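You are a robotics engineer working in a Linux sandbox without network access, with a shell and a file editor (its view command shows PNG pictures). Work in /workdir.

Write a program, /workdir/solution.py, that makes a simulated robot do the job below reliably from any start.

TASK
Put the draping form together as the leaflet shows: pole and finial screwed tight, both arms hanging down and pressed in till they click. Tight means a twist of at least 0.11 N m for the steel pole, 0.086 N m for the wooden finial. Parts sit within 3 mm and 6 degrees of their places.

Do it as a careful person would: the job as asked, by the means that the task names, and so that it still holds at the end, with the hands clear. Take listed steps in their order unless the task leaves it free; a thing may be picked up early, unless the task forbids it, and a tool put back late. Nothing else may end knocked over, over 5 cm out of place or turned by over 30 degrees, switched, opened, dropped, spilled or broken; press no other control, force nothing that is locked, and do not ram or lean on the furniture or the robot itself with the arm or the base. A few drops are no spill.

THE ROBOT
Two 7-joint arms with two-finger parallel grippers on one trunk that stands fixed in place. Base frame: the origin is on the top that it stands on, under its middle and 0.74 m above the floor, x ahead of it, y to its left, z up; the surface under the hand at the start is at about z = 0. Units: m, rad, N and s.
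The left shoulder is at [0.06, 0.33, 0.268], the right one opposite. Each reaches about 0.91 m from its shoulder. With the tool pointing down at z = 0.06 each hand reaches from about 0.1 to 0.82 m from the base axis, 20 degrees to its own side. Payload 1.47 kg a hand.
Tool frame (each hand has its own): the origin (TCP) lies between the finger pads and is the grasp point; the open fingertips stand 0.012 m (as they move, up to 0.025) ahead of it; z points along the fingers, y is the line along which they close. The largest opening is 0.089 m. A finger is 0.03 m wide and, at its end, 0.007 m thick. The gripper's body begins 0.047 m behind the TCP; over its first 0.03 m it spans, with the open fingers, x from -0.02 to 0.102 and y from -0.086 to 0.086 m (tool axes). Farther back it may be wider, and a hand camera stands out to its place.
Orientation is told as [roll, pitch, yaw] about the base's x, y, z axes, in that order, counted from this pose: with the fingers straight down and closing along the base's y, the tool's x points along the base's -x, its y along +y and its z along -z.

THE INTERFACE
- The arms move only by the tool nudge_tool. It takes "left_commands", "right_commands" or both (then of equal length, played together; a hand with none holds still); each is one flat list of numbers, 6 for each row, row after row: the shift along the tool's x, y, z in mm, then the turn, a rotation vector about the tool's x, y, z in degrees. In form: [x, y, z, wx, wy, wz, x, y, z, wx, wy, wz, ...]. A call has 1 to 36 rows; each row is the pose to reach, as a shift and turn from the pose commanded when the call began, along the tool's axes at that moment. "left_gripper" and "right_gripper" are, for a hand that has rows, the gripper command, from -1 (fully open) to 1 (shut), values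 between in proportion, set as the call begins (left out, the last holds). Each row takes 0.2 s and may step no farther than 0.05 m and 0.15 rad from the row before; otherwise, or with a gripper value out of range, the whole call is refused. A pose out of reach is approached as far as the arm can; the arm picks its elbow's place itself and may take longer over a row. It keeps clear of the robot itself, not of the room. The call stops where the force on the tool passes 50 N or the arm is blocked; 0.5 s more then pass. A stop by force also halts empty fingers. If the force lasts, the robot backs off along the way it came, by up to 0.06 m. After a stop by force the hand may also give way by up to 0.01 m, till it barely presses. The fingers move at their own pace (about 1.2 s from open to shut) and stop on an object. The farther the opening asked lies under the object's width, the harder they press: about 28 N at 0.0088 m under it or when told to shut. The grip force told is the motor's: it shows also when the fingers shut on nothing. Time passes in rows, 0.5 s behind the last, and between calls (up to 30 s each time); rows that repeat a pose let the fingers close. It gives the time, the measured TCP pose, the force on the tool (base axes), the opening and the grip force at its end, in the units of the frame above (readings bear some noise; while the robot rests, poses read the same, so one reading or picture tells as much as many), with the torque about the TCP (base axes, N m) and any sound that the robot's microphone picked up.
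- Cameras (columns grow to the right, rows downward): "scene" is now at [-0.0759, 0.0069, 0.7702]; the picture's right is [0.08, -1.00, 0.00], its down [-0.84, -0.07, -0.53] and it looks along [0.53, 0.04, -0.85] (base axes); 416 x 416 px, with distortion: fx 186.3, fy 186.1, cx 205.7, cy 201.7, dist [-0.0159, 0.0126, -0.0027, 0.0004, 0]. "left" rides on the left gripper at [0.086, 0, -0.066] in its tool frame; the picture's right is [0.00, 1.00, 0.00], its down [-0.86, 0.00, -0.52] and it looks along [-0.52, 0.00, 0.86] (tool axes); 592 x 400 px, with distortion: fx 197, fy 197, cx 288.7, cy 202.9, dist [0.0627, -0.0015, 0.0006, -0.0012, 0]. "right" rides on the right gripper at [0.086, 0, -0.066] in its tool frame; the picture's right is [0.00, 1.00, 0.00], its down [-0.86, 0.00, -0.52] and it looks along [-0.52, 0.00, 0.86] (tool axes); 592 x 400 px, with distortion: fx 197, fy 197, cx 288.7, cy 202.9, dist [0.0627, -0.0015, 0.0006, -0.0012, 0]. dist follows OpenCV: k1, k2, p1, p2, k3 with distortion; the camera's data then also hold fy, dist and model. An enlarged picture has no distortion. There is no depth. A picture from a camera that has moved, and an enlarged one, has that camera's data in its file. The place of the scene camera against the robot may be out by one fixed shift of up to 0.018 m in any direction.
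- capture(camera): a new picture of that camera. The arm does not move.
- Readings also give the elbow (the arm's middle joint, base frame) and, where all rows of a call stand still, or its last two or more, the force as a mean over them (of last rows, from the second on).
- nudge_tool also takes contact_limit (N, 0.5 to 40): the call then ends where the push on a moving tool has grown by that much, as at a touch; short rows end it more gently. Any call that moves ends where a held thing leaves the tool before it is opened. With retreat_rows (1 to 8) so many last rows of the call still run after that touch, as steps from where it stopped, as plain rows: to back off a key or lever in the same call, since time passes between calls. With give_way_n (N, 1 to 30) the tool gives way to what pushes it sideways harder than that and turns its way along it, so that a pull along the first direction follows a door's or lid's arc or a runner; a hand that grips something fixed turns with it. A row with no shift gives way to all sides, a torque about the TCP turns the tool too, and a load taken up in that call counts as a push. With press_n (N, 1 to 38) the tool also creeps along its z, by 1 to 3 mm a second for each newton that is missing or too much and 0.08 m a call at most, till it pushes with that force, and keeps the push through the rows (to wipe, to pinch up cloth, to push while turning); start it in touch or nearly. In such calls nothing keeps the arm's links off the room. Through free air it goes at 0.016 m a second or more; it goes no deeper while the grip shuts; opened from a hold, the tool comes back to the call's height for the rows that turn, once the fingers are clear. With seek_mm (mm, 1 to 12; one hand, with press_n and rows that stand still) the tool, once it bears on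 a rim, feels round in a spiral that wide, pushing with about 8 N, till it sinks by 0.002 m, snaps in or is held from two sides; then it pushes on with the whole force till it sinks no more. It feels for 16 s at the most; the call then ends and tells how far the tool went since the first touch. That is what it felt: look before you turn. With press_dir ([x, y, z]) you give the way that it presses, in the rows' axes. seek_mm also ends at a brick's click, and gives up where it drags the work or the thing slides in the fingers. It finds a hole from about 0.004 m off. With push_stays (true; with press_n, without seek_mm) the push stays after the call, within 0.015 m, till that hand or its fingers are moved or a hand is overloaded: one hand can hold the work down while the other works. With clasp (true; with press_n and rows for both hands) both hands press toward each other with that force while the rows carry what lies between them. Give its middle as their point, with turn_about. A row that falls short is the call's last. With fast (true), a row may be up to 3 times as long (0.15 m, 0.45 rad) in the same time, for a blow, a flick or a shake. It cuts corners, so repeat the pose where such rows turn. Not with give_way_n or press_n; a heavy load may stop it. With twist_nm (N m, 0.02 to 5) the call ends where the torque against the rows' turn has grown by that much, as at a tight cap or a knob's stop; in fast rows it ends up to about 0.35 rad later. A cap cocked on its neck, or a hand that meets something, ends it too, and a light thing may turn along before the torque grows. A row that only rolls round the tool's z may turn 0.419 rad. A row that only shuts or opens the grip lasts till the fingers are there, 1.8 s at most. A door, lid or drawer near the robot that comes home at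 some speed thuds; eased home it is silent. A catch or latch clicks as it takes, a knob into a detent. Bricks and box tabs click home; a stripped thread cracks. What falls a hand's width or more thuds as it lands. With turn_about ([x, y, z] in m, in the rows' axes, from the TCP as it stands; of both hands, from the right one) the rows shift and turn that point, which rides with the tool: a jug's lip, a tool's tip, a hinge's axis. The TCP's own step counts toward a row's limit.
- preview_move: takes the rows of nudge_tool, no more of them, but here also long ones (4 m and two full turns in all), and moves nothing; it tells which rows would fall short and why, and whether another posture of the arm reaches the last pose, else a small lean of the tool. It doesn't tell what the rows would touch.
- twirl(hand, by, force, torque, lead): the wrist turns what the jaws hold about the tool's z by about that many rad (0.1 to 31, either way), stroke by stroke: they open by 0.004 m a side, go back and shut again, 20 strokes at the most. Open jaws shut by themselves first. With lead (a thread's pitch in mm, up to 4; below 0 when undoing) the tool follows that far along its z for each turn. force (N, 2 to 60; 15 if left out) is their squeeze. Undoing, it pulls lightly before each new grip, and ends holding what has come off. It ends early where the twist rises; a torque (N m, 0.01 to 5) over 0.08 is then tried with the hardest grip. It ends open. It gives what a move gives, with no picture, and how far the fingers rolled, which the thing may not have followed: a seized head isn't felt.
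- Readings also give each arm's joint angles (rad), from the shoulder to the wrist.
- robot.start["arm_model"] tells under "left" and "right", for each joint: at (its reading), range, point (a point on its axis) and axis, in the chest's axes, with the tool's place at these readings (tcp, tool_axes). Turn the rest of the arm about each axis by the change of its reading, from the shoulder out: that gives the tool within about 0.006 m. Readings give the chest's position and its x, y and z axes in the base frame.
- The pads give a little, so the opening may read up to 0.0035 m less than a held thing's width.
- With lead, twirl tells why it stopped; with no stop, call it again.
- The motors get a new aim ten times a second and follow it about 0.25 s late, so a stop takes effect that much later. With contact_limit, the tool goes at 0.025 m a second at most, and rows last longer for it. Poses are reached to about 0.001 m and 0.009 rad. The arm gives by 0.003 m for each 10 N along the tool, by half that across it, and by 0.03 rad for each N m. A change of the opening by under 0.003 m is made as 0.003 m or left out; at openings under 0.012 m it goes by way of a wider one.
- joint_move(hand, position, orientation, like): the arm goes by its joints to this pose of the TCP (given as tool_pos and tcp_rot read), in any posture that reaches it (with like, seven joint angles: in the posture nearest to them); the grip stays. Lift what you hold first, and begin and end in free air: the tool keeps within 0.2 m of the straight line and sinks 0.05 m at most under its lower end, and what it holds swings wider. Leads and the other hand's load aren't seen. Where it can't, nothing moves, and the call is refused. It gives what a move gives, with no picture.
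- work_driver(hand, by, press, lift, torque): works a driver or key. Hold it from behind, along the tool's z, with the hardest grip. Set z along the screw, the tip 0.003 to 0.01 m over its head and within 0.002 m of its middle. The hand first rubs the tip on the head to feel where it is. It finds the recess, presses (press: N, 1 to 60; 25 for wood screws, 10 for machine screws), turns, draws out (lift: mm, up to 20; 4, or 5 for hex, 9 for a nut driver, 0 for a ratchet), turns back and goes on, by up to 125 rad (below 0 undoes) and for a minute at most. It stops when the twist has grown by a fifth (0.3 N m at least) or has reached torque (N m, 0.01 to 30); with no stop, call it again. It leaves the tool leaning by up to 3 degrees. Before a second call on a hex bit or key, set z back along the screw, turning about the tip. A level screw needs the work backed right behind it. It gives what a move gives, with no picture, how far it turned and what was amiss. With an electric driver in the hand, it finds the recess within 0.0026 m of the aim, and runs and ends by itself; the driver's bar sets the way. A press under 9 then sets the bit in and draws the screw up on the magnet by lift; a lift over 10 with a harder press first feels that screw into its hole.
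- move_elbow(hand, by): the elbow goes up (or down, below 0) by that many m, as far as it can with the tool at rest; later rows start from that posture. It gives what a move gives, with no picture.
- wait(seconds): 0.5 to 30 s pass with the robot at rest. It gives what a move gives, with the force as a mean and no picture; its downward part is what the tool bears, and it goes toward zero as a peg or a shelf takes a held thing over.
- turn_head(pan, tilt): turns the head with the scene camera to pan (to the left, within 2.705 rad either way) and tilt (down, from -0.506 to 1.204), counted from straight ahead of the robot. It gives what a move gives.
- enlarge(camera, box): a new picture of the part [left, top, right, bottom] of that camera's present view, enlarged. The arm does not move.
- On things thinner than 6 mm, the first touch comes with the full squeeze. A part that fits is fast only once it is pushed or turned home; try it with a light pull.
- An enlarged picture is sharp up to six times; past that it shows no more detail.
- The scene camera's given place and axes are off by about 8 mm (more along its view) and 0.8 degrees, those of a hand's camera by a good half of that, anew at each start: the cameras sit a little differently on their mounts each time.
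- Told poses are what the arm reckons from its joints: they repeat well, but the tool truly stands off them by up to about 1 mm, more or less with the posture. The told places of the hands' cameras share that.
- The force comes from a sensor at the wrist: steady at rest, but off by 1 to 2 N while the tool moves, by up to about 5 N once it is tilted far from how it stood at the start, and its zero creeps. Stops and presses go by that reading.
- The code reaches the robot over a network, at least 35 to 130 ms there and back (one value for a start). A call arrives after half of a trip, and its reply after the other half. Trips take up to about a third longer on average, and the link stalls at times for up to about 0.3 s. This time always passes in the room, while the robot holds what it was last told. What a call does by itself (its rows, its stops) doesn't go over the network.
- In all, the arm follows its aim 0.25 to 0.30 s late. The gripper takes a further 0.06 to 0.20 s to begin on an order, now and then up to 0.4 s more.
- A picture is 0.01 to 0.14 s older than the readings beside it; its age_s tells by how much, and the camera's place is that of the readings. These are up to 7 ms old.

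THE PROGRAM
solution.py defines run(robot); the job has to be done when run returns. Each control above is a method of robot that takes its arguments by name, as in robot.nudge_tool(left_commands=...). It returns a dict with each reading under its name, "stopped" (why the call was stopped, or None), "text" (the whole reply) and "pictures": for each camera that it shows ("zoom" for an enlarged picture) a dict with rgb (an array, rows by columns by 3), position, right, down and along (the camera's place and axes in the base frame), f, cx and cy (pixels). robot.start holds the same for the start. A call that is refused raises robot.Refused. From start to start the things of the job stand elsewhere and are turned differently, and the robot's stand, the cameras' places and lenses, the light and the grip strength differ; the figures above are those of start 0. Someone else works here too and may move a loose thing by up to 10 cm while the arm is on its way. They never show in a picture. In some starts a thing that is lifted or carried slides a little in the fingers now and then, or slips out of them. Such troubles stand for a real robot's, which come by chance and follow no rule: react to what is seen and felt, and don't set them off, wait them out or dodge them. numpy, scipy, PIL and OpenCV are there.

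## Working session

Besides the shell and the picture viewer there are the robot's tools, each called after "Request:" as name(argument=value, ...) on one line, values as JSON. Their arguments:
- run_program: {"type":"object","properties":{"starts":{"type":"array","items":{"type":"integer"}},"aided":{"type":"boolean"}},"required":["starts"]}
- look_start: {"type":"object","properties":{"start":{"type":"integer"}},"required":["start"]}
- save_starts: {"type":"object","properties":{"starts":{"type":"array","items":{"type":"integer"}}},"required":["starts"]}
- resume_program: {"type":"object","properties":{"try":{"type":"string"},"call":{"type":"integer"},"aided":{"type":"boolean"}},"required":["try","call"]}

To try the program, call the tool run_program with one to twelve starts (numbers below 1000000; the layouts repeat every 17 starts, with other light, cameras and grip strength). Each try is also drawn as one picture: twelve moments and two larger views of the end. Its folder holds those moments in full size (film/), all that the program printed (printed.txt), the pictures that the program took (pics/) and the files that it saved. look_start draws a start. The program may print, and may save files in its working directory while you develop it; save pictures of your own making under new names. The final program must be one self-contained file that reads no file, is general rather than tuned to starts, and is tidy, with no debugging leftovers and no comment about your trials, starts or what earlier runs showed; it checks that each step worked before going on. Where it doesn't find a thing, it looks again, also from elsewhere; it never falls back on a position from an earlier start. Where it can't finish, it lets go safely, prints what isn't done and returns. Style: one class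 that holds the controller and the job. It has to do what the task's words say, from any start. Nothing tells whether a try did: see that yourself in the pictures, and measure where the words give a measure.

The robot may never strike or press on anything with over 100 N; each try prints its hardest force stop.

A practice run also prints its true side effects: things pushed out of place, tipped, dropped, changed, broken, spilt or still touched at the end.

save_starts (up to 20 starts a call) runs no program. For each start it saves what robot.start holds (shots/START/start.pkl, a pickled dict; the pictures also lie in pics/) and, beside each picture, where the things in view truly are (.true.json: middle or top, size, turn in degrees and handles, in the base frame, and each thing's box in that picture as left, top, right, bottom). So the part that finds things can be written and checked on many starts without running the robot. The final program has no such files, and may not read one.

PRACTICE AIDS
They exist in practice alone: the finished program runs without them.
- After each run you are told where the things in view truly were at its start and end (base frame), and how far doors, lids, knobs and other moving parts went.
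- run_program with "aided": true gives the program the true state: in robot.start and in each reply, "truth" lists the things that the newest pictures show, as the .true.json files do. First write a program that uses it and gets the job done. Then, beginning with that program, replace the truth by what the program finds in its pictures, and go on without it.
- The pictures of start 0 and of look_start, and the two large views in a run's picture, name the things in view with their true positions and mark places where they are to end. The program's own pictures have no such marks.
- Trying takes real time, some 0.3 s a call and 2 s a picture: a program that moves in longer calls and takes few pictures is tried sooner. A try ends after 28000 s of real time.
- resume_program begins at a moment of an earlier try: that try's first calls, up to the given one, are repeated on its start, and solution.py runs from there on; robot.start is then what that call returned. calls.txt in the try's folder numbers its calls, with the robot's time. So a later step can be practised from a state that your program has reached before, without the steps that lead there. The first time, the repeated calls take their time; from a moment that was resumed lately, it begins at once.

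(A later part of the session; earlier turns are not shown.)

```bash
cd /workdir; sed -n 385,437p src/20_robot.py; cat src/35_finding.py
```

```text
            if stops and all(self.swing(hand, stop, goal if stop is stops[-1] else None) for stop in stops):
                self.berths[hand] = self.aims[hand].copy()
                return True
        return False

    def swing(self, hand, posture, pose=None):
        """One joint move; tells whether the arm ended as planned."""
        pose = self.links(hand, posture[None])[0, 8] if pose is None else pose
        try:
            reply = self.call(
                'joint_move', hand=hand, position=pose[:3, 3].tolist(), like=posture.tolist(),
                orientation=Rotation.from_matrix((pose @ FINGERS_DOWN)[:3, :3]).as_euler('xyz').tolist())
        except self.robot.Refused as refusal:
            self.note('REFUSED', refusal, self.joints(hand), posture)
            return False
        self.aim_at(hand, pose)
        planned, reached = (self.standing_balls(hand, angles)[0] for angles in (posture, None))
        if reply['stopped'] or np.abs(planned - reached).max() > 0.03: self.note('STRAYED', reply['stopped'], posture, self.joints(hand))
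        return not reply['stopped'] and np.abs(planned - reached).max() < 0.03

    def go_to_best(self, hand, tracks, situations, penalties=0):
        """Travels to the first pose of the cheapest track that can be reached and gives its index, or None."""
        postures, costs = self.rate(hand, tracks, situations, 14 if len(tracks) > 60 else 28)
        costs = costs + penalties
        self.note('  best', hand, len(costs), np.isfinite(costs).sum(), costs.min(), postures[costs.argmin()])
        for index in np.argsort(costs)[:5]:
            if np.isfinite(costs[index]) and self.travel(hand, postures[index], tracks[index][0]):
                return index
        return None

    def track_balls(self, hand, tracks, situations, penalties=0, tries=28):
        """The cost of following the cheapest of the tracks, and the balls of the arm all along it."""
        postures, costs = self.rate(hand, tracks, situations, tries)
        best = np.argmin(costs + penalties)
        if not np.isfinite(costs[best]):
            return np.inf, self.column(hand)
        self.hints[hand] = postures[best]
        postures = self.solve(hand, np.array(tracks[best]), np.tile(postures[best], (len(situations), 1)), 30)[0]
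        centres, radii, _ = self.arm_balls(hand, postures, situations[-1].balls)
        return (costs + penalties)[best], (centres.reshape(-1, 3), np.tile(radii, len(postures)))

    def approach(self, hand, tracks, situations, penalties=0):
        """Like go_to_best, after the other hand has made way."""
        for situation in situations:
            situation.other = self.column(OTHER[hand])
        cost, balls = self.track_balls(hand, tracks, situations, penalties)
        if not np.isfinite(cost):
            return None
        self.park(OTHER[hand], balls)
        for situation in situations:
            situation.other = self.standing_balls(OTHER[hand])
        return self.go_to_best(hand, tracks, situations, penalties)


    # ---- Finding things ----

    @staticmethod
    def likeness(view, colour):
        """How near each pixel comes to a colour, from 0 to 1. The bluest part of the picture is taken for the table."""
        if not hasattr(view, 'tints'):
            red, green, blue = np.log(cv2.GaussianBlur(view.rgb.astype(np.float32), (0, 0), 0.8) + 4).transpose(2, 0, 1)
            tints = np.dstack([red - green, blue - green, green])
            view.tints = tints - np.median(tints[blue - red >= np.percentile(blue - red, 75)], axis=0)
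        middle, spread = np.array(COLOURS[colour], np.float32)
        return 1 / (1 + ((((view.tints - middle) / spread) ** 2).sum(axis=2) / 5) ** 3)

    def sample(self, view, image, points, outside=0.0):
        """The values of an image of this view where these points of the room appear."""
        spots = self.pixels(view.lens, place(inverse(self.eye(view)), points)).clip(-9, 9999)
        return ndimage.map_coordinates(image, np.moveaxis(spots, -1, 0)[::-1], order=0, cval=outside)

    def covered(self, view, names=()):
        """The part of a picture that the robot or one of the named things takes up."""
        mask, inward = np.zeros(view.rgb.shape[:2], np.uint8), inverse(self.eye(view))
        ball = unit(np.random.default_rng(0).normal(size=(150, 3)))
        clouds = [centre + radius * ball for centre, radius in zip(*view.balls)]
        for cloud in clouds + [place(self.things[name], self.kind(name).points) for name in names]:
            cloud = place(inward, cloud)
            if cloud[:, 2].min() > 0.02:
                cv2.fillConvexPoly(mask, cv2.convexHull(self.pixels(view.lens, cloud).astype(np.int32)), 1)
        return mask > 0

    def find_table(self, view):
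        """Finds the table's top. The room's walls run along its far edge and its right one."""
        votes = np.where(self.covered(view), 0, (self.likeness(view, 'table') > 0.5) - 0.15).astype(np.float32)
        steps = np.arange(-1.3, 1.3, 0.01)
        grid = np.dstack([*np.meshgrid(steps, steps), np.zeros((len(steps),) * 2)])
        best = -np.inf
        for angle in np.arange(-140, -39, 1.5) * DEG:
            sums = cv2.boxFilter(self.sample(view, votes, place(turn(Z * angle), grid)), -1,
                                 tuple(np.rint(TABLE_SIZE / 0.01).astype(int).tolist()), borderType=cv2.BORDER_CONSTANT)
            if sums.max() > best:
                best, self.table = sums.max(), turn(Z * angle) @ shift(grid.reshape(-1, 3)[sums.argmax()])
        right, far = TABLE_SIZE / 2
        self.walls = [box((-2, far, 0), (2, 2, 2), self.table), box((right + 0.05, -2, 0), (2, 2, 2), self.table)]

    def on_table(self, spots, margin=0.0):
        return (np.abs(place(inverse(self.table), spots)[..., :2]) < TABLE_SIZE / 2 - margin).all(axis=-1)

    def attitudes(self, name):
        """All the ways in which a thing can rest on the table with its middle over the origin."""
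        kind, poses = self.kind(name), []
        for rest in kind.rests:
            span = kind.period if abs(rest[2, 2]) > 0.999 else 2 * np.pi
            reach = np.linalg.norm(place(rest, kind.points - kind.middle)[:, :2], axis=1).max()
            count = int(span * reach / (2.5 * kind.grain)) + 1
            poses += [self.resting(name, turn(Z * span * index / count) @ rest, np.zeros(3)) for index in range(count)]
        return poses

    def colour_map(self, view, name, scale):
        """Where a picture looks like a thing; what is known to be something else is left undecided.

        Bare steel has little colour of its own, so it has to stand out from what is round it as well."""
        colour = self.kind(name).colour
        likeness = self.likeness(view, colour)
        if colour == 'steel':
            around = cv2.medianBlur(view.rgb, 2 * int(np.clip(0.02 * scale, 2, 60)) + 1)
            step = np.log(cv2.GaussianBlur(view.rgb.astype(np.float32), (0, 0), 0.8) + 4) - np.log(around + np.float32(4))
            likeness *= 1 - np.exp(-((step[..., 0] - step[..., 2]) / 0.13) ** 2 - (step[..., 1] / 0.22) ** 2)
        others = [other for other, pose in self.things.items() if pose is not None and other != name
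                  and self.kind(other).colour in (colour, 'paper') and self.kind(other).colour != 'steel']
        return np.where(self.covered(view, others), 0.2, likeness).astype(np.float32)

    def placements(self, view, name, colours, spots, blur):
        """Poses at these spots of the table in which a thing matches the colours and the edges, the best first."""
        kind, inward, found = self.kind(name), inverse(self.eye(view)), []
        soft = cv2.GaussianBlur(cv2.dilate(colours, np.ones((int(blur) + 1,) * 2)), (0, 0), blur / 2)
        wide = cv2.dilate(soft, np.ones((int(blur * (1 + 2 * kind.radius / kind.grain)),) * 2))
        spots = spots[self.sample(view, wide, spots + kind.middle[2] * Z * (len(kind.rests) == 1)) > 0.4]
        for attitude in self.attitudes(name):
            left = spots
            for number, least in ((3, 0.15), (12, 0.25), (48, 0.3)):
                shade = self.sample(view, soft, left[:, None] + place(attitude, kind.samples[:number]), 0.2).mean(axis=1)
                left, shade = left[shade > least], shade[shade > least]
            for _ in range(3):
                if not len(left):
                    break
                best = left[shade.argmax()]
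                near = np.linalg.norm(left - best, axis=1) < 0.08
                tried = np.flatnonzero(near)[np.argsort(-shade[near])[:200]]
                edge, share, normals = self.outline(view, kind.skin, inward @ shift(best) @ attitude, spacing=3 * blur)
                if len(edge) > 8:
                    ends = place(attitude, kind.skin.edges[edge, :2])
                    points = place(inward, (ends[:, 0] + share[:, None] * (ends[:, 1] - ends[:, 0]))[:, None] + left[tried])
                    contrast = self.contrast(view, self.pixels(view.lens, points), normals, blur)
                    merit = shade[tried] * np.minimum(contrast / 0.4, 1).mean(axis=0)
                    found.append((merit.max(), shift(left[tried[merit.argmax()]]) @ attitude))
                left, shade = left[~near], shade[~near]
        return [pose for _, pose in sorted(found, key=lambda item: -item[0])]

    def search(self, view, name, middle=(0.3, 0, 0), reach=0.75):
        """Guesses at where a thing lies within reach of a point of the table, the best first."""
        kind = self.kind(name)
        scale = view.lens[0, 0] / np.linalg.norm(self.eye(view)[:3, 3] - middle)
        blur = float(np.clip(np.rint(0.6 * kind.grain * scale), 1, 12))
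        colours = self.colour_map(view, name, scale)
        steps = np.arange(-reach, reach, kind.grain)
        spots = np.stack(np.meshgrid(steps + middle[0], steps + middle[1], [0]), -1).reshape(-1, 3)
        guesses = []
        for pose in self.perches(view, name) or self.placements(view, name, colours, spots[self.on_table(spots, 0.04)], blur):
            rivals = [guess for guess in guesses
                      if np.linalg.norm(place(guess.pose, kind.middle) - place(pose, kind.middle)) < 0.6 * kind.radius]
            if len(guesses) < 12 and len(rivals) < 4 and all(
                    np.linalg.norm(rotation_vector(inverse(rival.pose) @ pose)) > 0.5 for rival in rivals):
                guesses.append(self.loose_guess(name, pose))
        for guess in guesses:
            self.fit([view], [guess], [max(step * blur, 2.5) for step in (4, 2.5, 1.5, 0.8, 0)])
            guess.merit = guess.score * self.distinctness(view, guess, colours, blur) * self.likelihood(guess)
        return sorted(guesses, key=lambda guess: -guess.merit)

    def distinctness(self, view, guess, colours, blur):
        """How much more a picture has a thing's colour within the guess's outline than just outside it."""
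        kind, inward = self.kind(guess.names[0]), inverse(self.eye(view)) @ guess.pose
        mask = np.zeros(colours.shape, np.uint8)
        corners = self.pixels(view.lens, place(inward, kind.points)).clip(-9999, 9999)
        cv2.fillConvexPoly(mask, cv2.convexHull(corners.astype(np.int32)), 1)
        rim = cv2.dilate(mask, np.ones((int(8 * blur) + 1,) * 2)) > cv2.dilate(mask, np.ones((int(2 * blur) + 1,) * 2))
        inside = self.sample(view, cv2.dilate(colours, np.ones((3, 3))), place(guess.pose, kind.samples), 0.2).mean()
        return np.sqrt(max(inside - colours[rim].sum() / max(rim.sum(), 1), 0))

    def likelihood(self, guess):
        """Less than one for a part that lies otherwise than such parts are laid out."""
        return 1 if guess.names[0].split()[0] in ('arm', 'finial') or guess.pose[2, 2] > 0.99 else 0.8

    def perches(self, view, name):
        """The pose of the pole on a peg of its block, as a list that is empty unless the picture shows it there."""
        if name != 'pole' or self.things.get('block') is None:
            return []
        pole = self.best_fit([view], [self.loose_guess(name, self.things['block'] @ shift(along, 0, .016))
                                      for along in (-.03, .03)], (14, 8, 4, 2.5))
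        return [pole.pose] * int(pole.score > 0.5 and pole.count > 15)

    def loose_guess(self, name, pose):
        """A guess for a thing that rests on the table."""
        kind = self.kind(name)
        if name.startswith('arm'):
            return self.guess(name, pose, (5, 5, .3, 12, 0, 4), pivot=shift(place(pose @ LIMB, (0, 0, -.075))) @ turn(Z * bearing((pose @ LIMB)[:3, 2])))
        upright = abs(pose[2, 2]) > 0.99
        return self.guess(name, pose, (kind.grain / MM * 2,) * 2 + ((.3, 0, 0, 5 * (kind.period > 0)) if upright else (.5, 3, 3, 8)))

    def overview(self, vantage, scale=3):
        """A picture of the table from the head, or of a part of it from a hand held high; None if there is none."""
        if vantage not in self.overviews:
            camera, spot = vantage
            for hand in HANDS:
                if hand != camera:
                    self.park(hand)
            if spot is None:
                view = self.panorama(camera, [(x, y, z) for x in (0, .75) for y in (-.6, .6) for z in (0, .27)], scale)
            else:
                view = None if self.held[camera] else self.look_at(
                    camera, np.array(spot), .25, self.lookouts(np.array(spot), (.48, .54), np.array([62, 74, 86]) * DEG, AROUND), THINGS)
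            self.overviews[vantage] = view
        return self.overviews[vantage]

    def locate(self, names):
        """Looks for things all over the table: from the head, and from the hands for as long as one is in doubt."""
        merits = dict.fromkeys(names, 0.35)
        self.things.update(dict.fromkeys(names))
        self.lost |= set(names)
        for vantage in VANTAGES:
            doubtful = [name for name in names if merits[name] < 0.6]
            view = self.overview(vantage) if doubtful else None
            for name in doubtful if view is not None else ():
                for guess in self.search(view, name)[:1]:
                    self.note('  located', vantage[0], name, guess.merit, guess.pose[:3, 3])
                    if guess.merit > merits[name]:
                        merits[name], self.things[name] = guess.merit, guess.pose
        self.lost -= set(names)

    def confirmed(self, view, name):
        """A thing's pose as fitted anew to a picture, and whether the picture agrees with it; None if it can't tell."""
        guess = self.loose_guess(name, self.things[name])
        self.fit([view], [guess], (14, 8, 4, 2.5))
        return guess.pose, None if guess.count < 12 or 0.3 < guess.score < 0.55 else guess.score > 0.3

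    def loose(self):
        return [name for name in THINGS if self.things.get(name) is not None and name not in self.form]

    def align_head(self):
        """Finds how the head's camera really sits, from the foot as a hand's camera has measured it."""
        view = self.overview(VANTAGES[0])
        for seen in self.search(view, 'foot', self.things['foot'][:3, 3], 0.07)[:1]:
            self.mounts['scene'] = inverse(view.told) @ shift((self.things['foot'] - seen.pose)[:3, 3]) @ self.eye(view)
            self.fit([view], [self.guess('foot', self.things['foot'], np.zeros(6))], camera='scene')

    def survey(self):
        """Finds the table and all that is on it, and checks the cameras against each other."""
        self.find_table(self.capture('scene'))
        self.lost, self.overviews = set(THINGS), {}
        for hand in HANDS:
            self.slide(hand, Z * max(0.45 - self.tool(hand)[2, 3], 0), step=0.04)
        self.call('turn_head', pan=0, tilt=1.0)
        self.lenses['scene'] = self.call('capture', camera='scene')['pictures']['scene']
        self.locate(['foot'])
        if self.things['foot'] is None:
            raise Setback('the foot was not found')
        middle = self.things['foot'][:3, 3]
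        view = self.look_from_near(middle, 0.16, 0, ['foot'])
        for guess in self.search(view, 'foot', middle, 0.07)[:1] if view is not None else ():
            self.things['foot'] = guess.pose
            self.align_head()
        self.locate(THINGS[1:])
        self.mark('located')
        if any(self.things[name] is None for name in ('leaflet', 'torso', 'pole', 'cage')):
            raise Setback('not all of the tall things were found')
        for hand in HANDS:
            self.calibrate(hand)
        self.align_head()
        self.locate(THINGS[1:])

    def refresh(self):
        """Checks in a new picture from the head that all is where it was, and looks for what is not."""
        self.overviews = {}
        view = self.overview(VANTAGES[0], scale=2)
        self.overviews = {}
        form = self.form_guess((6, 6, .5, 0, 0, 0))
        self.fit([view], [form])
        moved = [name for name in THINGS if name not in self.form and self.holder(name) is None
                 and (self.things[name] is None or self.confirmed(view, name)[1] is False)]
        self.note('refresh', form.score, form.count, (form.pose - self.things['foot'])[:3, 3] / MM, moved)
        if form.count > 30 and form.score < 0.3:
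            self.find_form()
        self.locate(moved)

    def find_form(self):
        stack = {name: self.things.pop(name) for name in self.form}
        self.locate(['foot'])
        found = self.things['foot']
        self.things.update(stack)
        if found is None:
            raise Setback('the foot was not found')
        self.move_form(found)

    def inspect(self, name):
        """Measures from close by, and from two sides, where a loose thing is and how it lies."""
        kind, views, guesses = self.kind(name), [], []
        if self.things[name] is None:
            raise Setback(f'the {name} was not found')
        for reach in (0.12, 0.04):
            middle = place(self.things[name], kind.middle)
            view = self.look_from_near(middle, kind.radius, 0.8 * reach - 0.01, [name, 'block'], *views)
            if view is None:
                break
            if not views:
                self.update_neighbours(view, name)
            views.append(view)
            guesses += [guess for guess in self.search(view, name, middle * (1, 1, 0), reach)[:4] if guess.merit > 0.2]
            if not guesses:
                break
            self.things[name] = guesses[0].pose
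        for guess in guesses:
            guess.spread[2] = 5 * MM if name in ('finial', 'pole') else guess.spread[2]
            self.fit(views, [guess], (30, 20, 14, 8, 4, 2.5))
        best = max(guesses, key=lambda guess: (guess.score + guess.worst) * self.likelihood(guess), default=None)
        self.note('inspected', name, np.array([guess.score for guess in guesses] + [0]), best and best.worst, best and best.pose[:3, 3], best and best.pose[:3, 2])
        self.things[name] = best.pose if best is not None and best.worst > 0.4 else None
        if self.things[name] is None:
            raise Setback(f'the {name} is not where it was')

    def update_neighbours(self, view, name):
        """Takes from a close picture of one thing what it shows of the others."""
        for other in self.loose():
            pose, agreed = self.confirmed(view, other)
            if agreed and other != name:
                self.things[other] = pose
            elif (name, other) == ('pole', 'block'):
                for guess in self.search(view, other, pose[:3, 3], 0.12)[:1]:
                    self.things[other] = guess.pose if guess.merit > 0.5 else self.things[other]
```

```bash
cd /workdir; cat src/40_handling.py
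```

```text
    # ---- Taking and setting down ----

    def holder(self, name):
        return next((hand for hand in HANDS if self.held[hand] and self.held[hand][0] == name), None)

    def park(self, hand, avoid=None):
        """Takes a hand up to its own side, clear of any balls to avoid; a load is kept as level as it is."""
        spots = np.array([(.2, .56, .5), (.27, .5, .5), (.33, .42, .52), (.3, .33, .56), (.05, .64, .5), (-.12, .6, .5)])
        spots[:, 1] *= np.sign(self.arms[hand].points[0, 1])
        situation = self.situation(hand)
        if avoid is not None:
            situation.other = np.vstack([situation.other[0], avoid[0]]), np.r_[situation.other[1], avoid[1] + 0.01]
        if (np.linalg.norm(self.tool(hand)[:3, 3] - spots, axis=1).min() > 0.01
                or self.room(situation, self.joints(hand)[None])[0] < -0.005):
            attitude = shift(-self.tool(hand)[:3, 3]) @ self.tool(hand) if self.held[hand] else FINGERS_DOWN
            tracks = [[shift(spot) @ turn(Z * angle) @ attitude] for spot in spots for angle in AROUND[::3]]
            if self.go_to_best(hand, tracks, [situation], np.repeat(np.arange(len(spots)), 8)) is None and avoid is not None:
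                self.park(hand)

    def descents(self, hand, tools, top, touching, **changes):
        """Tracks that come straight down to these tool poses from a height, and their situations."""
        heights = np.linspace(top, 0, int(top / 0.05) + 2)
        close = self.situation(hand, touching=(*touching, 'table'), **changes)
        return (np.array([[shift(0, 0, height) @ tool for height in heights] for tool in tools]),
                [self.situation(hand, **changes)] + [close] * (len(heights) - 1))

    def pick_plan(self, hand, name, grip, **changes):
        return self.descents(hand, self.things[name] @ grip.tools, 0.075, [name], opening=grip.width + PLAY, load=None, **changes)

    def pick_options(self, name, grips, **changes):
        """The hands and grips that can take a thing, each with its cost, the cheapest first."""
        options = [(grip.penalty + self.rate(hand, *self.pick_plan(hand, name, grip, other=None, **changes))[1].min(), hand, grip)
                   for hand in HANDS for grip in grips]
        return sorted((option for option in options if np.isfinite(option[0])), key=lambda option: option[0])

    def seat(self, name):
        """Where a part of the stack belongs."""
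        base, height, _ = SEATS[name]
        return self.things[base] @ shift(0, 0, height)

    def seat_plan(self, hand, name, hold, turns=AROUND, **changes):
        """Tracks that lower a part, held at the pose hold in the tool frame, onto its seat."""
        tools = [self.seat(name) @ turn(Z * angle) @ inverse(hold) for angle in turns]
        top = SEATS[name][2] + (0.09 if name == 'cage' else 0.035)
        return self.descents(hand, tools, top, self.form, load=(name, hold), things={name: None}, **changes)

    def choose_grip(self, name, grips, onward):
        """The hand and the grip that can best take a thing and go on by the plan that onward makes for them, or None."""
        best, choice = np.inf, None
        for cost, hand, grip in self.pick_options(name, grips)[:12]:
            if cost < best - 0.5:
                cost += self.rate(hand, *onward(hand, inverse(grip.tools[0]), opening=grip.width + PLAY, other=None))[1].min()
                self.note('  option', name, hand, cost)
                if cost < best:
                    best, choice = cost, (hand, grip)
        return choice

    def grasp(self, hand, name, grip):
        """Shuts the fingers on a thing, after a last look at it."""
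        self.set_opening(hand, grip.width + PLAY)
        index = self.approach(hand, *self.pick_plan(hand, name, grip))
        if index is None:
            raise Setback(f'the {name} is out of reach')
        views = []
        for height in (0.075, 0.035):
            self.glide(hand, shift(0, 0, height) @ self.things[name] @ grip.tools[index], rest=1)
            views.append(self.zoom(hand, place(self.things[name], self.kind(name).points), 0.014))
            if not self.refit(name, views):
                raise Setback(f'the {name} is not where it was')
        goal = self.things[name] @ grip.tools[index]
        self.glide(hand, shift(0, 0, 0.03) @ goal)
        self.glide(hand, goal, step=0.005, rest=1, contact_limit=5)
        if self.tool(hand)[2, 3] > goal[2, 3] + 0.002:
            raise Setback(f'the fingers met something on their way to the {name}')
        self.steer(hand, (0, 0, 0), goal[:3, 3], 0.8 * MM)
        self.set_opening(hand, 0)
        self.note('closed', name, self.opening(hand), self.now[hand + '_finger_force'], self.force(hand), (inverse(goal) @ self.tool(hand))[:3, 3] / MM)
        if abs(self.opening(hand) - grip.width) > 0.006:
            raise Setback(f'the fingers did not close on the {name} as they should')
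        self.held[hand], self.things[name] = (name, inverse(self.tool(hand)) @ self.things[name]), None

    def take(self, hand, name, grip):
        self.grasp(hand, name, grip)
        self.slide(hand, 0.075 * Z, step=0.01, rest=1)
        self.look_at_load(hand)

    def refit(self, name, views):
        """Corrects a thing's pose by close pictures; tells whether they show it there."""
        spread = {'finial': (5, 5, 1, 3, 3, 8), 'arm': (5, 5, .3, 0, 0, 4), 'pole': (5, 5, 1, 0, 0, 2)}.get(
            name.split()[0], (5, 5, .2, 0, 0, 4 * (self.kind(name).period > 0)))
        guess = self.guess(name, self.things[name], spread)
        self.fit(views, [guess], (30, 20, 14, 8, 4, 2.5))
        self.note('close look', name, guess.score, guess.worst, guess.count, (guess.pose - self.things[name])[:3, 3] / MM)
        if guess.worst > 0.42:
            self.things[name] = guess.pose
        return guess.worst > 0.42

    def load_pose(self, hand):
        return self.tool(hand) @ self.held[hand][1]

    def load_guess(self, hand, hold=None):
        """A guess for a load; it is free in the ways in which it can shift between the pads."""
        name, hold = self.held[hand][0], self.held[hand][1] if hold is None else hold
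        if name.startswith('arm'):
            along = place(inverse(hold @ LIMB), (0, 0, .012))[2]
            return self.guess(name, hold, (1.5, 1, 1.5, 1.5, 1.5, 5), hand=hand, pivot=hold @ LIMB @ shift(0, 0, along))
        if name == 'finial':
            return self.guess(name, hold, (1.5, .5, 1.5, 5, 2, 0), hand=hand, pivot=frame(place(hold, .023 * Z), hold[:3, 2], Y))
        return self.guess(name, hold, (2, .7, 2, .5, 2, .5), hand=hand, pivot=shift(0, 0, .012))

    def slips(self, hand, slides, swings):
        """Guesses for a load that has slid down by these ways and swung between the pads by these angles."""
        name, hold = self.held[hand]
        pivot, down = self.load_guess(hand).pivot, unit(-self.tool(hand)[2, :3] * (1, 0, 1))
        swivels = (0, -12, 12) if name == 'finial' else (0,)
        axis = Y @ pivot[:3, :3]
        return [self.load_guess(hand, shift(down * slide) @ pivot @ turn(axis * swing * DEG) @ turn(X * swivel * DEG)
                                @ inverse(pivot) @ hold) for slide in slides for swing in swings for swivel in swivels]

    def look_at_load(self, hand):
        """Measures how the load sits in the fingers; it may have slid or swung between them."""
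        name, hold = self.held[hand]
        kind = self.kind(name)
        load = self.best_fit([self.zoom(hand, place(self.load_pose(hand), kind.points), 0.014)], self.slips(hand, (0, .004), [0]))
        if load.score < 0.5:
            wide = self.zoom(hand, place(self.load_pose(hand), kind.points), 0.014 + 0.5 * kind.radius)
            rival = self.best_fit([wide], self.slips(hand, (0, .008), range(-48, 49, 8 if kind.radius > 0.04 else 16)))
            self.fit([self.zoom(hand, place(self.tool(hand) @ rival.pose, kind.points), 0.014)], [rival])
            load = rival if rival.score > load.score + 0.08 else load
        self.note('load', name, load.score, load.count, (load.pose - hold)[:3, 3] / MM, rotation_vector(load.pose @ inverse(hold)) / DEG)
        if load.score < 0.3:
            raise Setback(f'the {name} cannot be seen in the fingers')
        self.held[hand] = name, load.pose

    def form_guess(self, spread):
        """All that is put together so far, as one thing to be fitted."""
        return self.joint_guess({name: self.things[name] for name in self.form}, spread)

    def move_form(self, foot):
        change = foot @ inverse(self.things['foot'])
        self.things.update({name: change @ self.things[name] for name in self.form})

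    def form_points(self):
        return np.concatenate([place(self.things[name], self.kind(name).points) for name in self.form])

    def look_at_form(self, hand):
        form = self.form_guess((4, 4, .2, 0, 0, 0))
        self.fit([self.zoom(hand, self.form_points())], [form], (30, 20, 14, 8, 4, 2.5))
        self.note('form', form.score, form.count, (form.pose - self.things['foot'])[:3, 3] / MM)
        if form.score < 0.4:
            raise Setback('the form is not where it was')
        self.move_form(form.pose)

    def line_up(self, hand, views):
        """Measures the load and what it goes on in the same pictures."""
        name, hold = self.held[hand]
        on_torso = 'torso' in self.form
        load = self.load_guess(hand)
        base = self.upper_guess((2, 2, .5, .3, .3, 3)) if on_torso else self.form_guess((1.5, 1.5, .3, 0, 0, 0))
        self.fit(views, [load, base], (20, 14, 8, 4, 2.5))
        self.note('line up', name, load.score, load.count, (load.pose - hold)[:3, 3] / MM, base.score, base.count, (base.pose - self.things[base.names[0]])[:3, 3] / MM)
        if min(base.score, load.score) < 0.3:
            raise Setback(f'the {name} cannot be lined up with the form')
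        self.held[hand] = name, load.pose
        (self.move_upper if on_torso else self.move_form)(base.pose)

    def gap(self, hand):
        """How high the load is over its seat."""
        return self.load_pose(hand)[2, 3] - self.seat(self.held[hand][0])[2, 3]

    def mouth(self, hand):
        """The point of the load that meets the pole or the stud first, in the load's own frame."""
        return Z * (0.062 if self.held[hand][0] == 'cage' else 0)

    def upright(self, hand, spot):
        """The tool's pose that has the load standing upright at a spot."""
        return frame(spot, Z, self.load_pose(hand)[:3, 1]) @ inverse(self.held[hand][1])

    def hover(self, hand, height, aside=np.zeros(3)):
        """Brings the load upright over its seat, at this height."""
        name, hold = self.held[hand]
        target = place(self.seat(name), height * Z) + aside
        self.glide(hand, self.upright(hand, target), step=0.01, rest=1)
        self.steer(hand, place(hold, self.mouth(hand)), target + self.mouth(hand))

    def lower(self, hand, height, aside):
        """Lowers the load along its seat's axis to this height over the seat; tells whether it was held up."""
        name, mouth = self.held[hand][0], self.mouth(hand)
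        way = place(self.seat(name), mouth + height * Z) + aside - place(self.load_pose(hand), mouth)
        way[:2] *= 0.7
        stopped = self.slide(hand, way, step=0.003, rest=2, contact_limit=7)['stopped']
        return bool(stopped) or self.gap(hand) > height + 0.0015

    def feel_down(self, hand, low, play):
        """Lowers the load to within the play of a height. It eases away from what presses on it sideways,
        and where it is held up it tries a little to each side."""
        unloaded, aside, centre, misses = self.force(hand), np.zeros(3), np.zeros(3), 0
        phase, deepest = self.random.uniform(0, 2 * np.pi), self.gap(hand)
        for _ in range(30):
            height = max(self.gap(hand) - 0.02, low)
            held_up = self.lower(hand, height, aside)
            push = (self.force(hand) - unloaded) * (1, 1, 0)
            self.note('lowered', self.held[hand][0], held_up, self.gap(hand) / MM, self.force(hand) - unloaded, aside[:2] / MM, (self.load_pose(hand) - self.seat(self.held[hand][0]))[:2, 3] / MM)
            if self.gap(hand) < low + play and (held_up or height == low):
                return
            if self.gap(hand) < deepest - 0.004:
                deepest, centre, misses = self.gap(hand), aside, 0
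            if np.linalg.norm(push) > 1.5:
                aside = aside + unit(push) * (0.3 + 0.15 * np.linalg.norm(push)) * MM
            elif held_up and misses < 6:
                aside, misses = centre + 2.2 * MM * heading(phase + AROUND[[0, 12, 4, 16, 8, 20]][misses]), misses + 1
                self.slide(hand, 2 * MM * Z)
                self.hover(hand, self.gap(hand), aside)
            elif held_up:
                break
        raise Setback(f'the {self.held[hand][0]} did not go down on to its seat')

    def let_go(self, hand, rise):
        name = self.held[hand][0]
        self.things[name], self.held[hand] = self.load_pose(hand), None
        self.set_opening(hand, self.opening(hand) + PLAY + 0.002)
        self.slide(hand, rise * Z, rest=1)

    def resting(self, name, pose, spot):
        """The thing turned as in this pose, lying on the table with its middle over a spot."""
        kind = self.kind(name)
        return shift(*(spot[:2] - place(pose, kind.middle)[:2]), -place(pose, kind.points)[:, 2].min()) @ pose

    def fallen(self, name, pose):
        """Where to look first for a thing that was lost at this pose."""
        kind = self.kind(name)
        rest = max(kind.rests, key=lambda rest: rest[2, :3] @ pose[2, :3])
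        return self.resting(name, turn(Z * (bearing(pose[:3, 0]) - bearing(rest[:3, 0]))) @ rest, place(pose, kind.middle))

    def free_spots(self, name, start, count=6):
        """Places on the table with much room round them, also once the form stands; the nearer to the start the better."""
        spots = np.array([(x, y, 0.02) for x in np.arange(.18, .62, .03) for y in np.arange(-.42, .43, .03)])
        scenery = self.scenery({name: None, 'outline': self.things['foot']})
        tall = self.distances(spots + 0.12 * Z, scenery)[:, scenery.names != 'table'].min(axis=1)
        low = self.distances(spots, scenery)[:, scenery.names != 'table'].min(axis=1)
        bases = np.min([np.linalg.norm((spots - arm.points[0])[:, :2], axis=1) for arm in self.arms.values()], axis=0)
        ways = np.linalg.norm((spots - start)[:, :2], axis=1)
        merit = np.minimum(low, 0.12) + np.minimum(tall, 0.16) + np.minimum(bases, 0.3) - 0.1 * ways
        merit[(low < 0.045) | (ways < 0.06) | ~self.on_table(spots, 0.14)] = -np.inf
        chosen = []
        while len(chosen) < count and np.isfinite(merit.max()):
            chosen.append(spots[merit.argmax()])
            merit[np.linalg.norm(spots - chosen[-1], axis=1) < 0.09] = -np.inf
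        return chosen

    @staticmethod
    def above_table(tool, width):
        """Whether the corners of the pads stay off the table."""
        corners = [(x, y * (width / 2 + 0.007), fingertip_reach(width)) for x in (-.015, .015) for y in (-1, 1)]
        return place(tool, corners)[:, 2].min() > 1.4 * MM

    def landing_plan(self, hand, name, hold, rests, spots, **changes):
        """Tracks that set a load down on one of the spots, in one of the attitudes of rests."""
        if not self.kind(name).period:
            hold = frame(hold[:3, 3], hold[:3, 2], Y)
        rests = [rest for rest in rests if self.above_table(self.resting(name, rest, Z) @ inverse(hold), changes['opening'])]
        tools = [self.resting(name, turn(Z * angle) @ rest, spot) @ inverse(hold)
                 for rest in rests for spot in spots for angle in AROUND[::2]]
        tracks, situations = self.descents(hand, tools, 0.06, [], load=(name, hold), things={name: None}, **changes)
        return tracks.reshape(-1, len(situations), 4, 4), situations

    def put_down(self, hand, rests):
        """Sets the load down on a free spot, in one of the attitudes of rests."""
        name, hold = self.held[hand]
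        kind = self.kind(name)
        tracks, situations = self.landing_plan(hand, name, hold, rests, self.free_spots(name, self.load_pose(hand)[:3, 3]),
                                               opening=self.opening(hand) + PLAY)
        index = self.approach(hand, tracks, situations)
        if index is None:
            raise Setback(f'no place was found for the {name}')
        self.glide(hand, shift(0, 0, 0.02) @ tracks[index][-1], rest=1)
        self.look_at_load(hand)
        if self.load_pose(hand)[2, 2] > 0.9:
            self.glide(hand, self.upright(hand, self.load_pose(hand)[:3, 3]), rest=1)
        self.slide(hand, -Z * (place(self.load_pose(hand), kind.points)[:, 2].min() + 0.5 * MM),
                   step=0.003, rest=1, contact_limit=4)
        self.note('set down', name, place(self.load_pose(hand), kind.points)[:, 2].min() / MM, self.force(hand), self.load_pose(hand)[:3, 2])
        self.let_go(hand, 0.06)
        if not self.refit(name, [self.zoom(hand, place(self.things[name], kind.points), 0.014)]):
            self.inspect(name)

    def relocate(self, name, grips, rests):
        """Moves a thing to a free spot, into one of the attitudes of rests; tells whether any of the grips allowed that."""
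        spots = self.free_spots(name, self.things[name][:3, 3])
        lying = self.resting(name, self.things[name], Z)
        choice = self.choose_grip(name, [grip for grip in grips if self.above_table(lying @ grip.tools[0], grip.width)],
                                  lambda hand, hold, **changes: self.landing_plan(hand, name, hold, rests, spots, **changes))
        if choice is not None:
            self.take(choice[0], name, choice[1])
            self.put_down(choice[0], rests)
        return choice is not None

    def side_grips(self, name, leans, change=0, depth=None):
        """Grips across a part that lies on its side, for a hand that then tips it up by the change, in degrees."""
        pose, (height, width, usual) = self.things[name], TIPPING[name]
        level = shift(place(pose, height * Z)) @ turn(Z * bearing(pose[:3, 2]))
        ends_low = abs(change - angle_between(pose[:3, 2], Z) / DEG) > 15
        return [grip(0, width, usual if depth is None else depth, side * (lean + 1e-3),
                     np.clip((abs(lean) - abs(lean - change) * ends_low) / 50, -1, 1) * 0.006, [np.pi * (side < 0)],
                     (abs(lean - change / 2) / 30 if name == 'finial' else abs(lean) / 30), at=inverse(pose) @ level)
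                for lean in leans for side in (1, -1)]

    def draw_out(self, name):
        """Pinches a part above its middle, clear of what lies beside it, and draws it across the table into the open."""
        middle, scenery = place(self.things[name], self.kind(name).middle), self.scenery({name: None})
        ways = np.array([0.04 * heading(angle) for angle in AROUND])
        rooms = self.distances(middle + ways[:, None] * np.array([.25, .5, 1])[:, None], scenery)
        way = ways[rooms[..., scenery.names != 'table'].min(axis=2).sum(axis=1).argmax()]
        choice = self.choose_grip(name, self.side_grips(name, [0], depth=-0.0035), lambda hand, hold, **changes: self.descents(
            hand, [shift(way) @ self.things[name] @ inverse(hold)], 0.06, [name], load=None, **changes))
        if choice is not None:
            self.grasp(choice[0], name, choice[1])
            self.slide(choice[0], way, step=0.005, rest=1, contact_limit=8)
            self.let_go(choice[0], 0.075)
            self.inspect(name)
        return choice is not None

    def stand_up(self, name):
        """Tips a part that lies on its side upright, in as many regrasps as that takes; tells whether it stands."""
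        tilts = [angle_between(rest[:3, 2], Z) / DEG for rest in self.kind(name).rests]
        for _ in range(6):
            tilt = angle_between(self.things[name][:3, 2], Z) / DEG
            self.note('tilt', name, tilt)
            if tilt < 15 or name not in TIPPING:
                break
            goal, now = max(other for other in tilts if other < tilt - 15), min(tilts, key=lambda other: abs(other - tilt))
            if not (self.relocate(name, self.side_grips(name, range(0, 61, 10), tilt - goal), tipped(goal, -goal)[:1 + (goal > 0)])
                    or self.relocate(name, self.side_grips(name, range(-45, 46, 15)), tipped(now, -now))
                    or self.draw_out(name)):
                break
        return self.things[name][2, 2] > 0.96
```

```bash
cd /workdir; cat src/60_job.py src/80_run.py
```

```text
    # ---- The stack ----

    def grips(self, name):
        return self.arm_grips(name) if name.startswith('arm') else GRIPS[name]

    def awkward(self, name):
        """Whether a part could hardly be taken as it lies, once all before it are put together."""
        if name == 'finial' and self.things[name][2, 2] < 0.96:
            return True
        later = {**dict.fromkeys(ORDER[:ORDER.index(name)]), 'outline': self.things['foot']}
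        return not any(cost < 5 for cost, _, _ in self.pick_options(name, self.grips(name), things=later)[:1])

    def make_room(self):
        """While the form is still low, stands the finial up and moves the parts that would later be out of reach."""
        for name in ('finial', 'plate', 'arm 1', 'arm 2'):
            if self.holder(name):
                self.put_down(self.holder(name), self.any_rest(name))
            if self.things[name] is not None and self.awkward(name):
                self.inspect(name)
                if name == 'finial':
                    self.stand_up(name)
                if (name.startswith('arm') or self.things[name][2, 2] > 0.96) and self.awkward(name):
                    self.relocate(name, self.grips(name), [shift(-self.things[name][:3, 3]) @ self.things[name]])

    def any_rest(self, name):
        """All attitudes in which a load may be set down."""
        rests = list(self.kind(name).rests)
        if name.startswith('arm'):
            return [turn(X * angle) @ rests[0] for angle in AROUND[::2]]
        return rests + [inverse(rest) for rest in rests[1:]] if name in TIPPING else rests[:1]

    def fetch(self, name):
        """Takes a part of the stack, unless a hand has it already, and carries it over its seat; gives the hand."""
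        hand = self.holder(name)
        if hand is not None and self.load_pose(hand)[2, 2] < 0.9:
            self.put_down(hand, self.any_rest(name))
            hand = None
        if hand is None:
            self.inspect(name)
            if not self.stand_up(name):
                raise Setback(f'the {name} could not be stood up')
            choice = self.choose_grip(name, GRIPS[name], lambda hand, hold, **changes: self.seat_plan(
                hand, name, hold, AROUND[::2], **changes))
            if choice is None:
                raise Setback(f'the {name} is out of reach')
            hand, grip = choice
            self.take(hand, name, grip)
            self.mark(name + '_taken')
        if self.approach(hand, *self.seat_plan(hand, name, self.held[hand][1])) is None:
            raise Setback(f'the {name} cannot be brought to its seat')
        self.rest(hand)
        self.look_at_load(hand)
        return hand

    def thread_on(self, hand, play):
        """Lines the load up with its seat and lowers it; it has to come within this play of the seat."""
        name = self.held[hand][0]
        entry = SEATS[name][2]
        for height in (self.gap(hand), entry + 0.008):
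            self.hover(hand, height)
            tip = place(self.seat(name), entry * Z + self.mouth(hand))
            base = place(self.things['torso'], PARTS['torso'].points) if 'torso' in self.form else self.form_points()
            self.line_up(hand, [self.zoom(hand, base), self.zoom(hand, [tip, self.load_pose(hand)[:3, 3]], 0.03)])
        self.hover(hand, entry + 0.004)
        if name == 'ring':
            self.feel_down(hand, POLE_SHOULDER + 0.008, 0.002)
            self.line_up(hand, [self.zoom(hand, self.form_points())])
            self.hover(hand, POLE_SHOULDER + 0.004)
        self.feel_down(hand, -0.002, play + 0.002)

    def settle(self, name):
        """Counts a part as being on its seat."""
        self.things[name] = frame(self.seat(name)[:3, 3], Z, self.things[name][:3, 1])
        self.form.append(name)

    def stack(self, name):
        hand = self.fetch(name)
        self.thread_on(hand, 0.003)
        self.let_go(hand, SEATS[name][2] + 0.03 if name in ('ring', 'cage') else 0.07)
        self.settle(name)

    def true_up(self, hand):
        """Catches the thread of a load that sits askew in the fingers, and takes it anew along its axis."""
        name, hold = self.held[hand]
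        if angle_between(hold[:3, 2], -Z) < 2 * DEG and abs(hold[0, 3]) < 0.002:
            return
        axis = shift(self.load_pose(hand)[:3, 3])
        for _ in range(4):
            self.glide(hand, axis @ turn(-Z * 0.2) @ inverse(axis) @ self.aims[hand])
        pose = frame(self.load_pose(hand)[:3, 3], Z, self.tool(hand)[:3, 1])
        grasp = pose @ GRIPS[name][0].tools[0]
        self.set_opening(hand, GRIPS[name][0].width + PLAY)
        self.glide(hand, grasp, step=0.005, rest=1)
        self.steer(hand, (0, 0, 0), grasp[:3, 3])
        self.held[hand] = name, inverse(self.tool(hand)) @ pose
        self.note('trued up', angle_between(hold[:3, 2], -Z) / DEG, hold[:3, 3] / MM)

    def screw_down(self, hand, pitch):
        """Turns the load down its thread till it is snug, and lets go of it."""
        name = self.held[hand][0]
        self.true_up(hand)
        for _ in range(6):
            reply = self.call('twirl', hand=hand, by=31, force=60, torque=0.07, lead=pitch)
            self.aims[hand] = self.tool(hand)
            self.note('twirl', bool(reply['stopped']), reply['fingers rolled'], self.gap(hand) / MM)
            if reply['stopped'] and self.gap(hand) < 0.0025:
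                break
        else:
            self.set_opening(hand, 0)
            raise Setback(f'the {name} did not take its thread')
        self.things[name], self.held[hand] = self.load_pose(hand), None
        self.settle(name)

    def screw_pole(self):
        if 'pole' not in self.form:
            hand = self.fetch('pole')
            self.thread_on(hand, 0.007)
            self.screw_down(hand, 1.25)
            self.set_opening(hand, 0.032)
            self.slide(hand, 0.07 * Z, rest=1)
            self.look_at_form(hand)

    def tighten_pole(self):
        """Takes the pole by its collar and swings the hand round it till the twist is well over what is asked."""
        axis = shift(self.things['pole'][:3, 3])
        swings = [axis @ turn(-Z * angle) @ inverse(axis) for angle in (0, 0.3, 0.6)]
        grasps = np.concatenate([self.things['pole'] @ grip.tools for grip in GRIPS['collar']])
        away = [unit(grasp[:3, 2] * (-1, -1, 0)) * 0.05 + 0.04 * Z for grasp in grasps]
        tracks = [[shift(back) @ grasp, shift(back / 3) @ grasp] + [swing @ grasp for swing in swings]
                  + [swings[-1] @ shift(back) @ grasp] for grasp, back in zip(grasps, away)]

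        def situations(hand, **changes):
            return [self.situation(hand, .047, **changes)] + [self.situation(hand, .047, touching=self.form, **changes)] * 5

        hand = min(HANDS, key=lambda hand: self.rate(hand, tracks, situations(hand, other=None))[1].min())
        self.set_opening(hand, 0.047)
        index = self.approach(hand, tracks, situations(hand))
        if index is None:
            raise Setback('the collar of the pole is out of reach')
        self.glide(hand, tracks[index][1], rest=1)
        before = self.things['foot']
        self.look_at_form(hand)
        axis = shift(self.things['pole'][:3, 3])
        grasp = self.things['foot'] @ inverse(before) @ grasps[index]
        self.glide(hand, grasp, step=0.005, rest=1, contact_limit=6)
        self.steer(hand, (0, 0, 0), grasp[:3, 3])
        twists, unloaded = [0.0, 0.0], self.twist_about(hand, axis[:3, 3])
        self.set_opening(hand, 0)
        while len(twists) < 17 and min(twists[-2:]) < 0.15:
            self.glide(hand, axis @ turn(-Z * 0.04) @ inverse(axis) @ self.aims[hand], rest=1)
            twists.append(self.twist_about(hand, axis[:3, 3]) - unloaded)
        self.note('collar', index, np.array(twists), self.force(hand))
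        self.set_opening(hand, 0.047)
        self.slide(hand, unit(self.tool(hand)[:3, 2] * (-1, -1, 0)) * 0.05 + 0.04 * Z)
        if sorted(twists)[-2] < 0.135:
            raise Setback('the pole did not get tight')

    def twist_about(self, hand, point):
        """The torque on the tool about an upright axis through a point."""
        return (self.now[hand + '_torque'] + np.cross(self.tool(hand)[:3, 3] - point, self.force(hand)))[2]

    def hold_plan(self, hand, grips, **changes):
        """Tracks that bring the fingers straight on to the torso, and their situations."""
        torso = changes.get('things', self.things)['torso']
        tools = np.concatenate([torso @ grip.tools for grip in grips])
        opening = (grips[0].width + PLAY) * (grips[0].width > 0)
        close = self.situation(hand, opening, None, self.form, **changes)
        return (np.array([[tool @ shift(0, 0, -back) for back in (0.075, 0.035, 0)] for tool in tools]),
                [self.situation(hand, opening, None, **changes), close, close])

    @staticmethod
    def penalties(grips):
        return np.concatenate([np.full(len(grip.tools), grip.penalty) for grip in grips])

    def spun(self, angle):
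        """Where the torso and all that it carries would be after a spin about the pole."""
        change = self.things['torso'] @ turn(Z * angle) @ inverse(self.things['torso'])
        return {name: change @ self.things[name] for name in self.form[self.form.index('torso'):]}

    def upper_guess(self, spread, angle=0.0):
        """The torso and all that it carries, as one thing to be fitted."""
        return self.joint_guess(self.spun(angle), spread)

    def move_upper(self, torso):
        change = torso @ inverse(self.things['torso'])
        self.things.update({name: change @ pose for name, pose in self.spun(0).items()})

    def look_at_torso(self, hand, angles=(0,)):
        """Finds how the torso stands and is turned, trying these spins from where it is thought to be."""
        view = self.zoom(hand, place(self.things['torso'], PARTS['torso'].points), 0.015)
        upper = self.best_fit([view], [self.upper_guess((2, 2, .5, .4, .4, 6), angle) for angle in angles])
        self.note('upper', upper.score, upper.count, (upper.pose - self.things['torso'])[:3, 3] / MM, rotation_vector(upper.pose @ inverse(self.things['torso'])) / DEG)
        self.move_upper(upper.pose)

    def hold_torso(self, hand, **changes):
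        """Takes the torso by the neck, with the jaws closing along the line of the shoulders."""
        grips = GRIPS['neck']
        self.set_opening(hand, grips[0].width + PLAY)
        tracks, situations = self.hold_plan(hand, grips, **changes)
        index = self.go_to_best(hand, tracks, situations, self.penalties(grips))
        if index is None:
            raise Setback('the torso cannot be held')
        grasp = inverse(self.things['torso']) @ tracks[index][-1]
        self.glide(hand, tracks[index][0], rest=1)
        self.look_at_torso(hand)
        goal = self.things['torso'] @ grasp
        self.glide(hand, goal @ shift(0, 0, -0.04))
        reply = self.glide(hand, goal, step=0.005, rest=1, contact_limit=4)
        self.steer(hand, (0, 0, 0), goal[:3, 3])
        before = self.force(hand)
        self.set_opening(hand, 0)
        self.note('holding', index, reply['stopped'], self.opening(hand), self.force(hand) - before)

    def bar_shoulder(self, hand):
        """Puts the shut fingers in the way of the torso's shoulder, so that it cannot spin on the pole."""
        self.set_opening(hand, 0)
        tracks, situations = self.hold_plan(hand, GRIPS['stop'], other=self.swept_balls(OTHER[hand], self.gap(OTHER[hand])))
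        index = self.go_to_best(hand, tracks, situations)
        if index is None:
            raise Setback('the torso cannot be kept from spinning')
        self.glide(hand, tracks[index][1])
        reply = self.glide(hand, tracks[index][2], step=0.005, contact_limit=3)
        self.note('bar', index, reply['stopped'])

    def release_torso(self, hand):
        self.set_opening(hand, self.opening(hand) + PLAY)
        self.glide(hand, self.aims[hand] @ shift(0, 0, -0.075))

    def swept_balls(self, hand, drop):
        """The balls of an arm whose hand spins about its axis, this far below where it is."""
        balls = self.hand_balls(0.036)[0]
        balls = np.vstack([np.c_[place(shift(0, 0, drop) @ turn(Z * angle), balls[:, :3]), balls[:, 3]] for angle in AROUND[::2]])
        return self.standing_balls(hand, balls=balls)

    def screw_finial(self):
        hand = self.fetch('finial')
        self.bar_shoulder(OTHER[hand])
        self.look_at_load(hand)
        self.thread_on(hand, 0.007)
        self.mark('finial_on')
        self.screw_down(hand, 1.0)
        self.mark('finial_twirled')
        self.tighten_finial(hand)
        self.set_opening(hand, 0.049)
        self.slide(hand, 0.05 * Z, rest=1)
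        self.look_at_torso(hand, (0, -.2, -.4, -.6))
        self.back_off(OTHER[hand])

    def tighten_finial(self, hand):
        """Turns the snug finial on in small steps till the twist is well over what is asked."""
        self.glide(hand, self.aims[hand] @ turn(-Z * 0.9), rest=1)
        twists, unloaded = [0.0, 0.0], self.now[hand + '_torque'][2]
        self.set_opening(hand, 0)
        while len(twists) < 20 and min(twists[-2:]) < 0.135:
            self.glide(hand, self.aims[hand] @ turn(Z * 0.04), rest=1)
            twists.append(self.now[hand + '_torque'][2] - unloaded)
        self.note('finial twists', np.array(twists))

    # ---- The whole of it ----

    def back_off(self, hand):
        """Opens fingers that are shut on something they do not carry, and goes back to where the close work began."""
        self.aims[hand] = self.tool(hand)
        if self.held[hand] is None and self.opening(hand) > 0.003 and self.now[hand + '_finger_force'] > 5:
            self.set_opening(hand, self.opening(hand) + PLAY)
        way = (self.berths[hand] - self.tool(hand))[:3, 3]
        if np.linalg.norm(way) > 0.003:
            self.slide(hand, way, step=0.01, contact_limit=10)

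    def empty_hands(self):
        for hand in HANDS:
            if self.held[hand]:
                self.put_down(hand, self.any_rest(self.held[hand][0]))

    def persist(self, label, step, attempts=6):
        """Tries a step till it works, each time after a new look round; tells whether it did."""
        for attempt in range(attempts):
            try:
                if attempt:
                    for hand in HANDS:
                        self.back_off(hand)
                if attempt in (2, 4):
                    self.empty_hands()
                if step != self.survey:
                    self.refresh()
                step()
                return True
            except Setback as setback:
                print(f'{label}: {setback}')
                self.note('SETBACK', label, setback)
                self.mark(f'setback_{self.stage}_{attempt}')
        return False

    def work(self, first=0):
        steps = [('finding the parts', self.survey), ('making room', self.make_room),
                 ('screwing the pole on', self.screw_pole), ('tightening the pole', self.tighten_pole),
                 ('the pincushion', lambda: self.stack('ring')), ('the cage', lambda: self.stack('cage')),
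                 ('making room', self.make_room), ('the torso', lambda: self.stack('torso')),
                 ('the neck plate', lambda: self.stack('plate')), ('the finial', self.screw_finial),
                 ('the first arm', lambda: self.mount_arm('arm 1', SOCKETS[0])),
                 ('the second arm', lambda: self.mount_arm('arm 2', SOCKETS[1]))]
        for index, (label, step) in list(enumerate(steps))[first:]:
            self.stage = index
            if not self.persist(label, step):
                print('Not done: ' + ', '.join(label for label, _ in steps[index:]))
                break
            self.mark(f'step{index}')
        else:
            print('The draping form is put together.')
        self.withdraw()

    def withdraw(self):
        """Lets go of everything and takes both hands clear."""
        for action in (lambda: [self.back_off(hand) for hand in HANDS], self.empty_hands, self.empty_hands,
                       lambda: [self.park(hand) for hand in HANDS]):
            try:
                action()
            except Setback as setback:
                print(f'withdrawing: {setback}')
```

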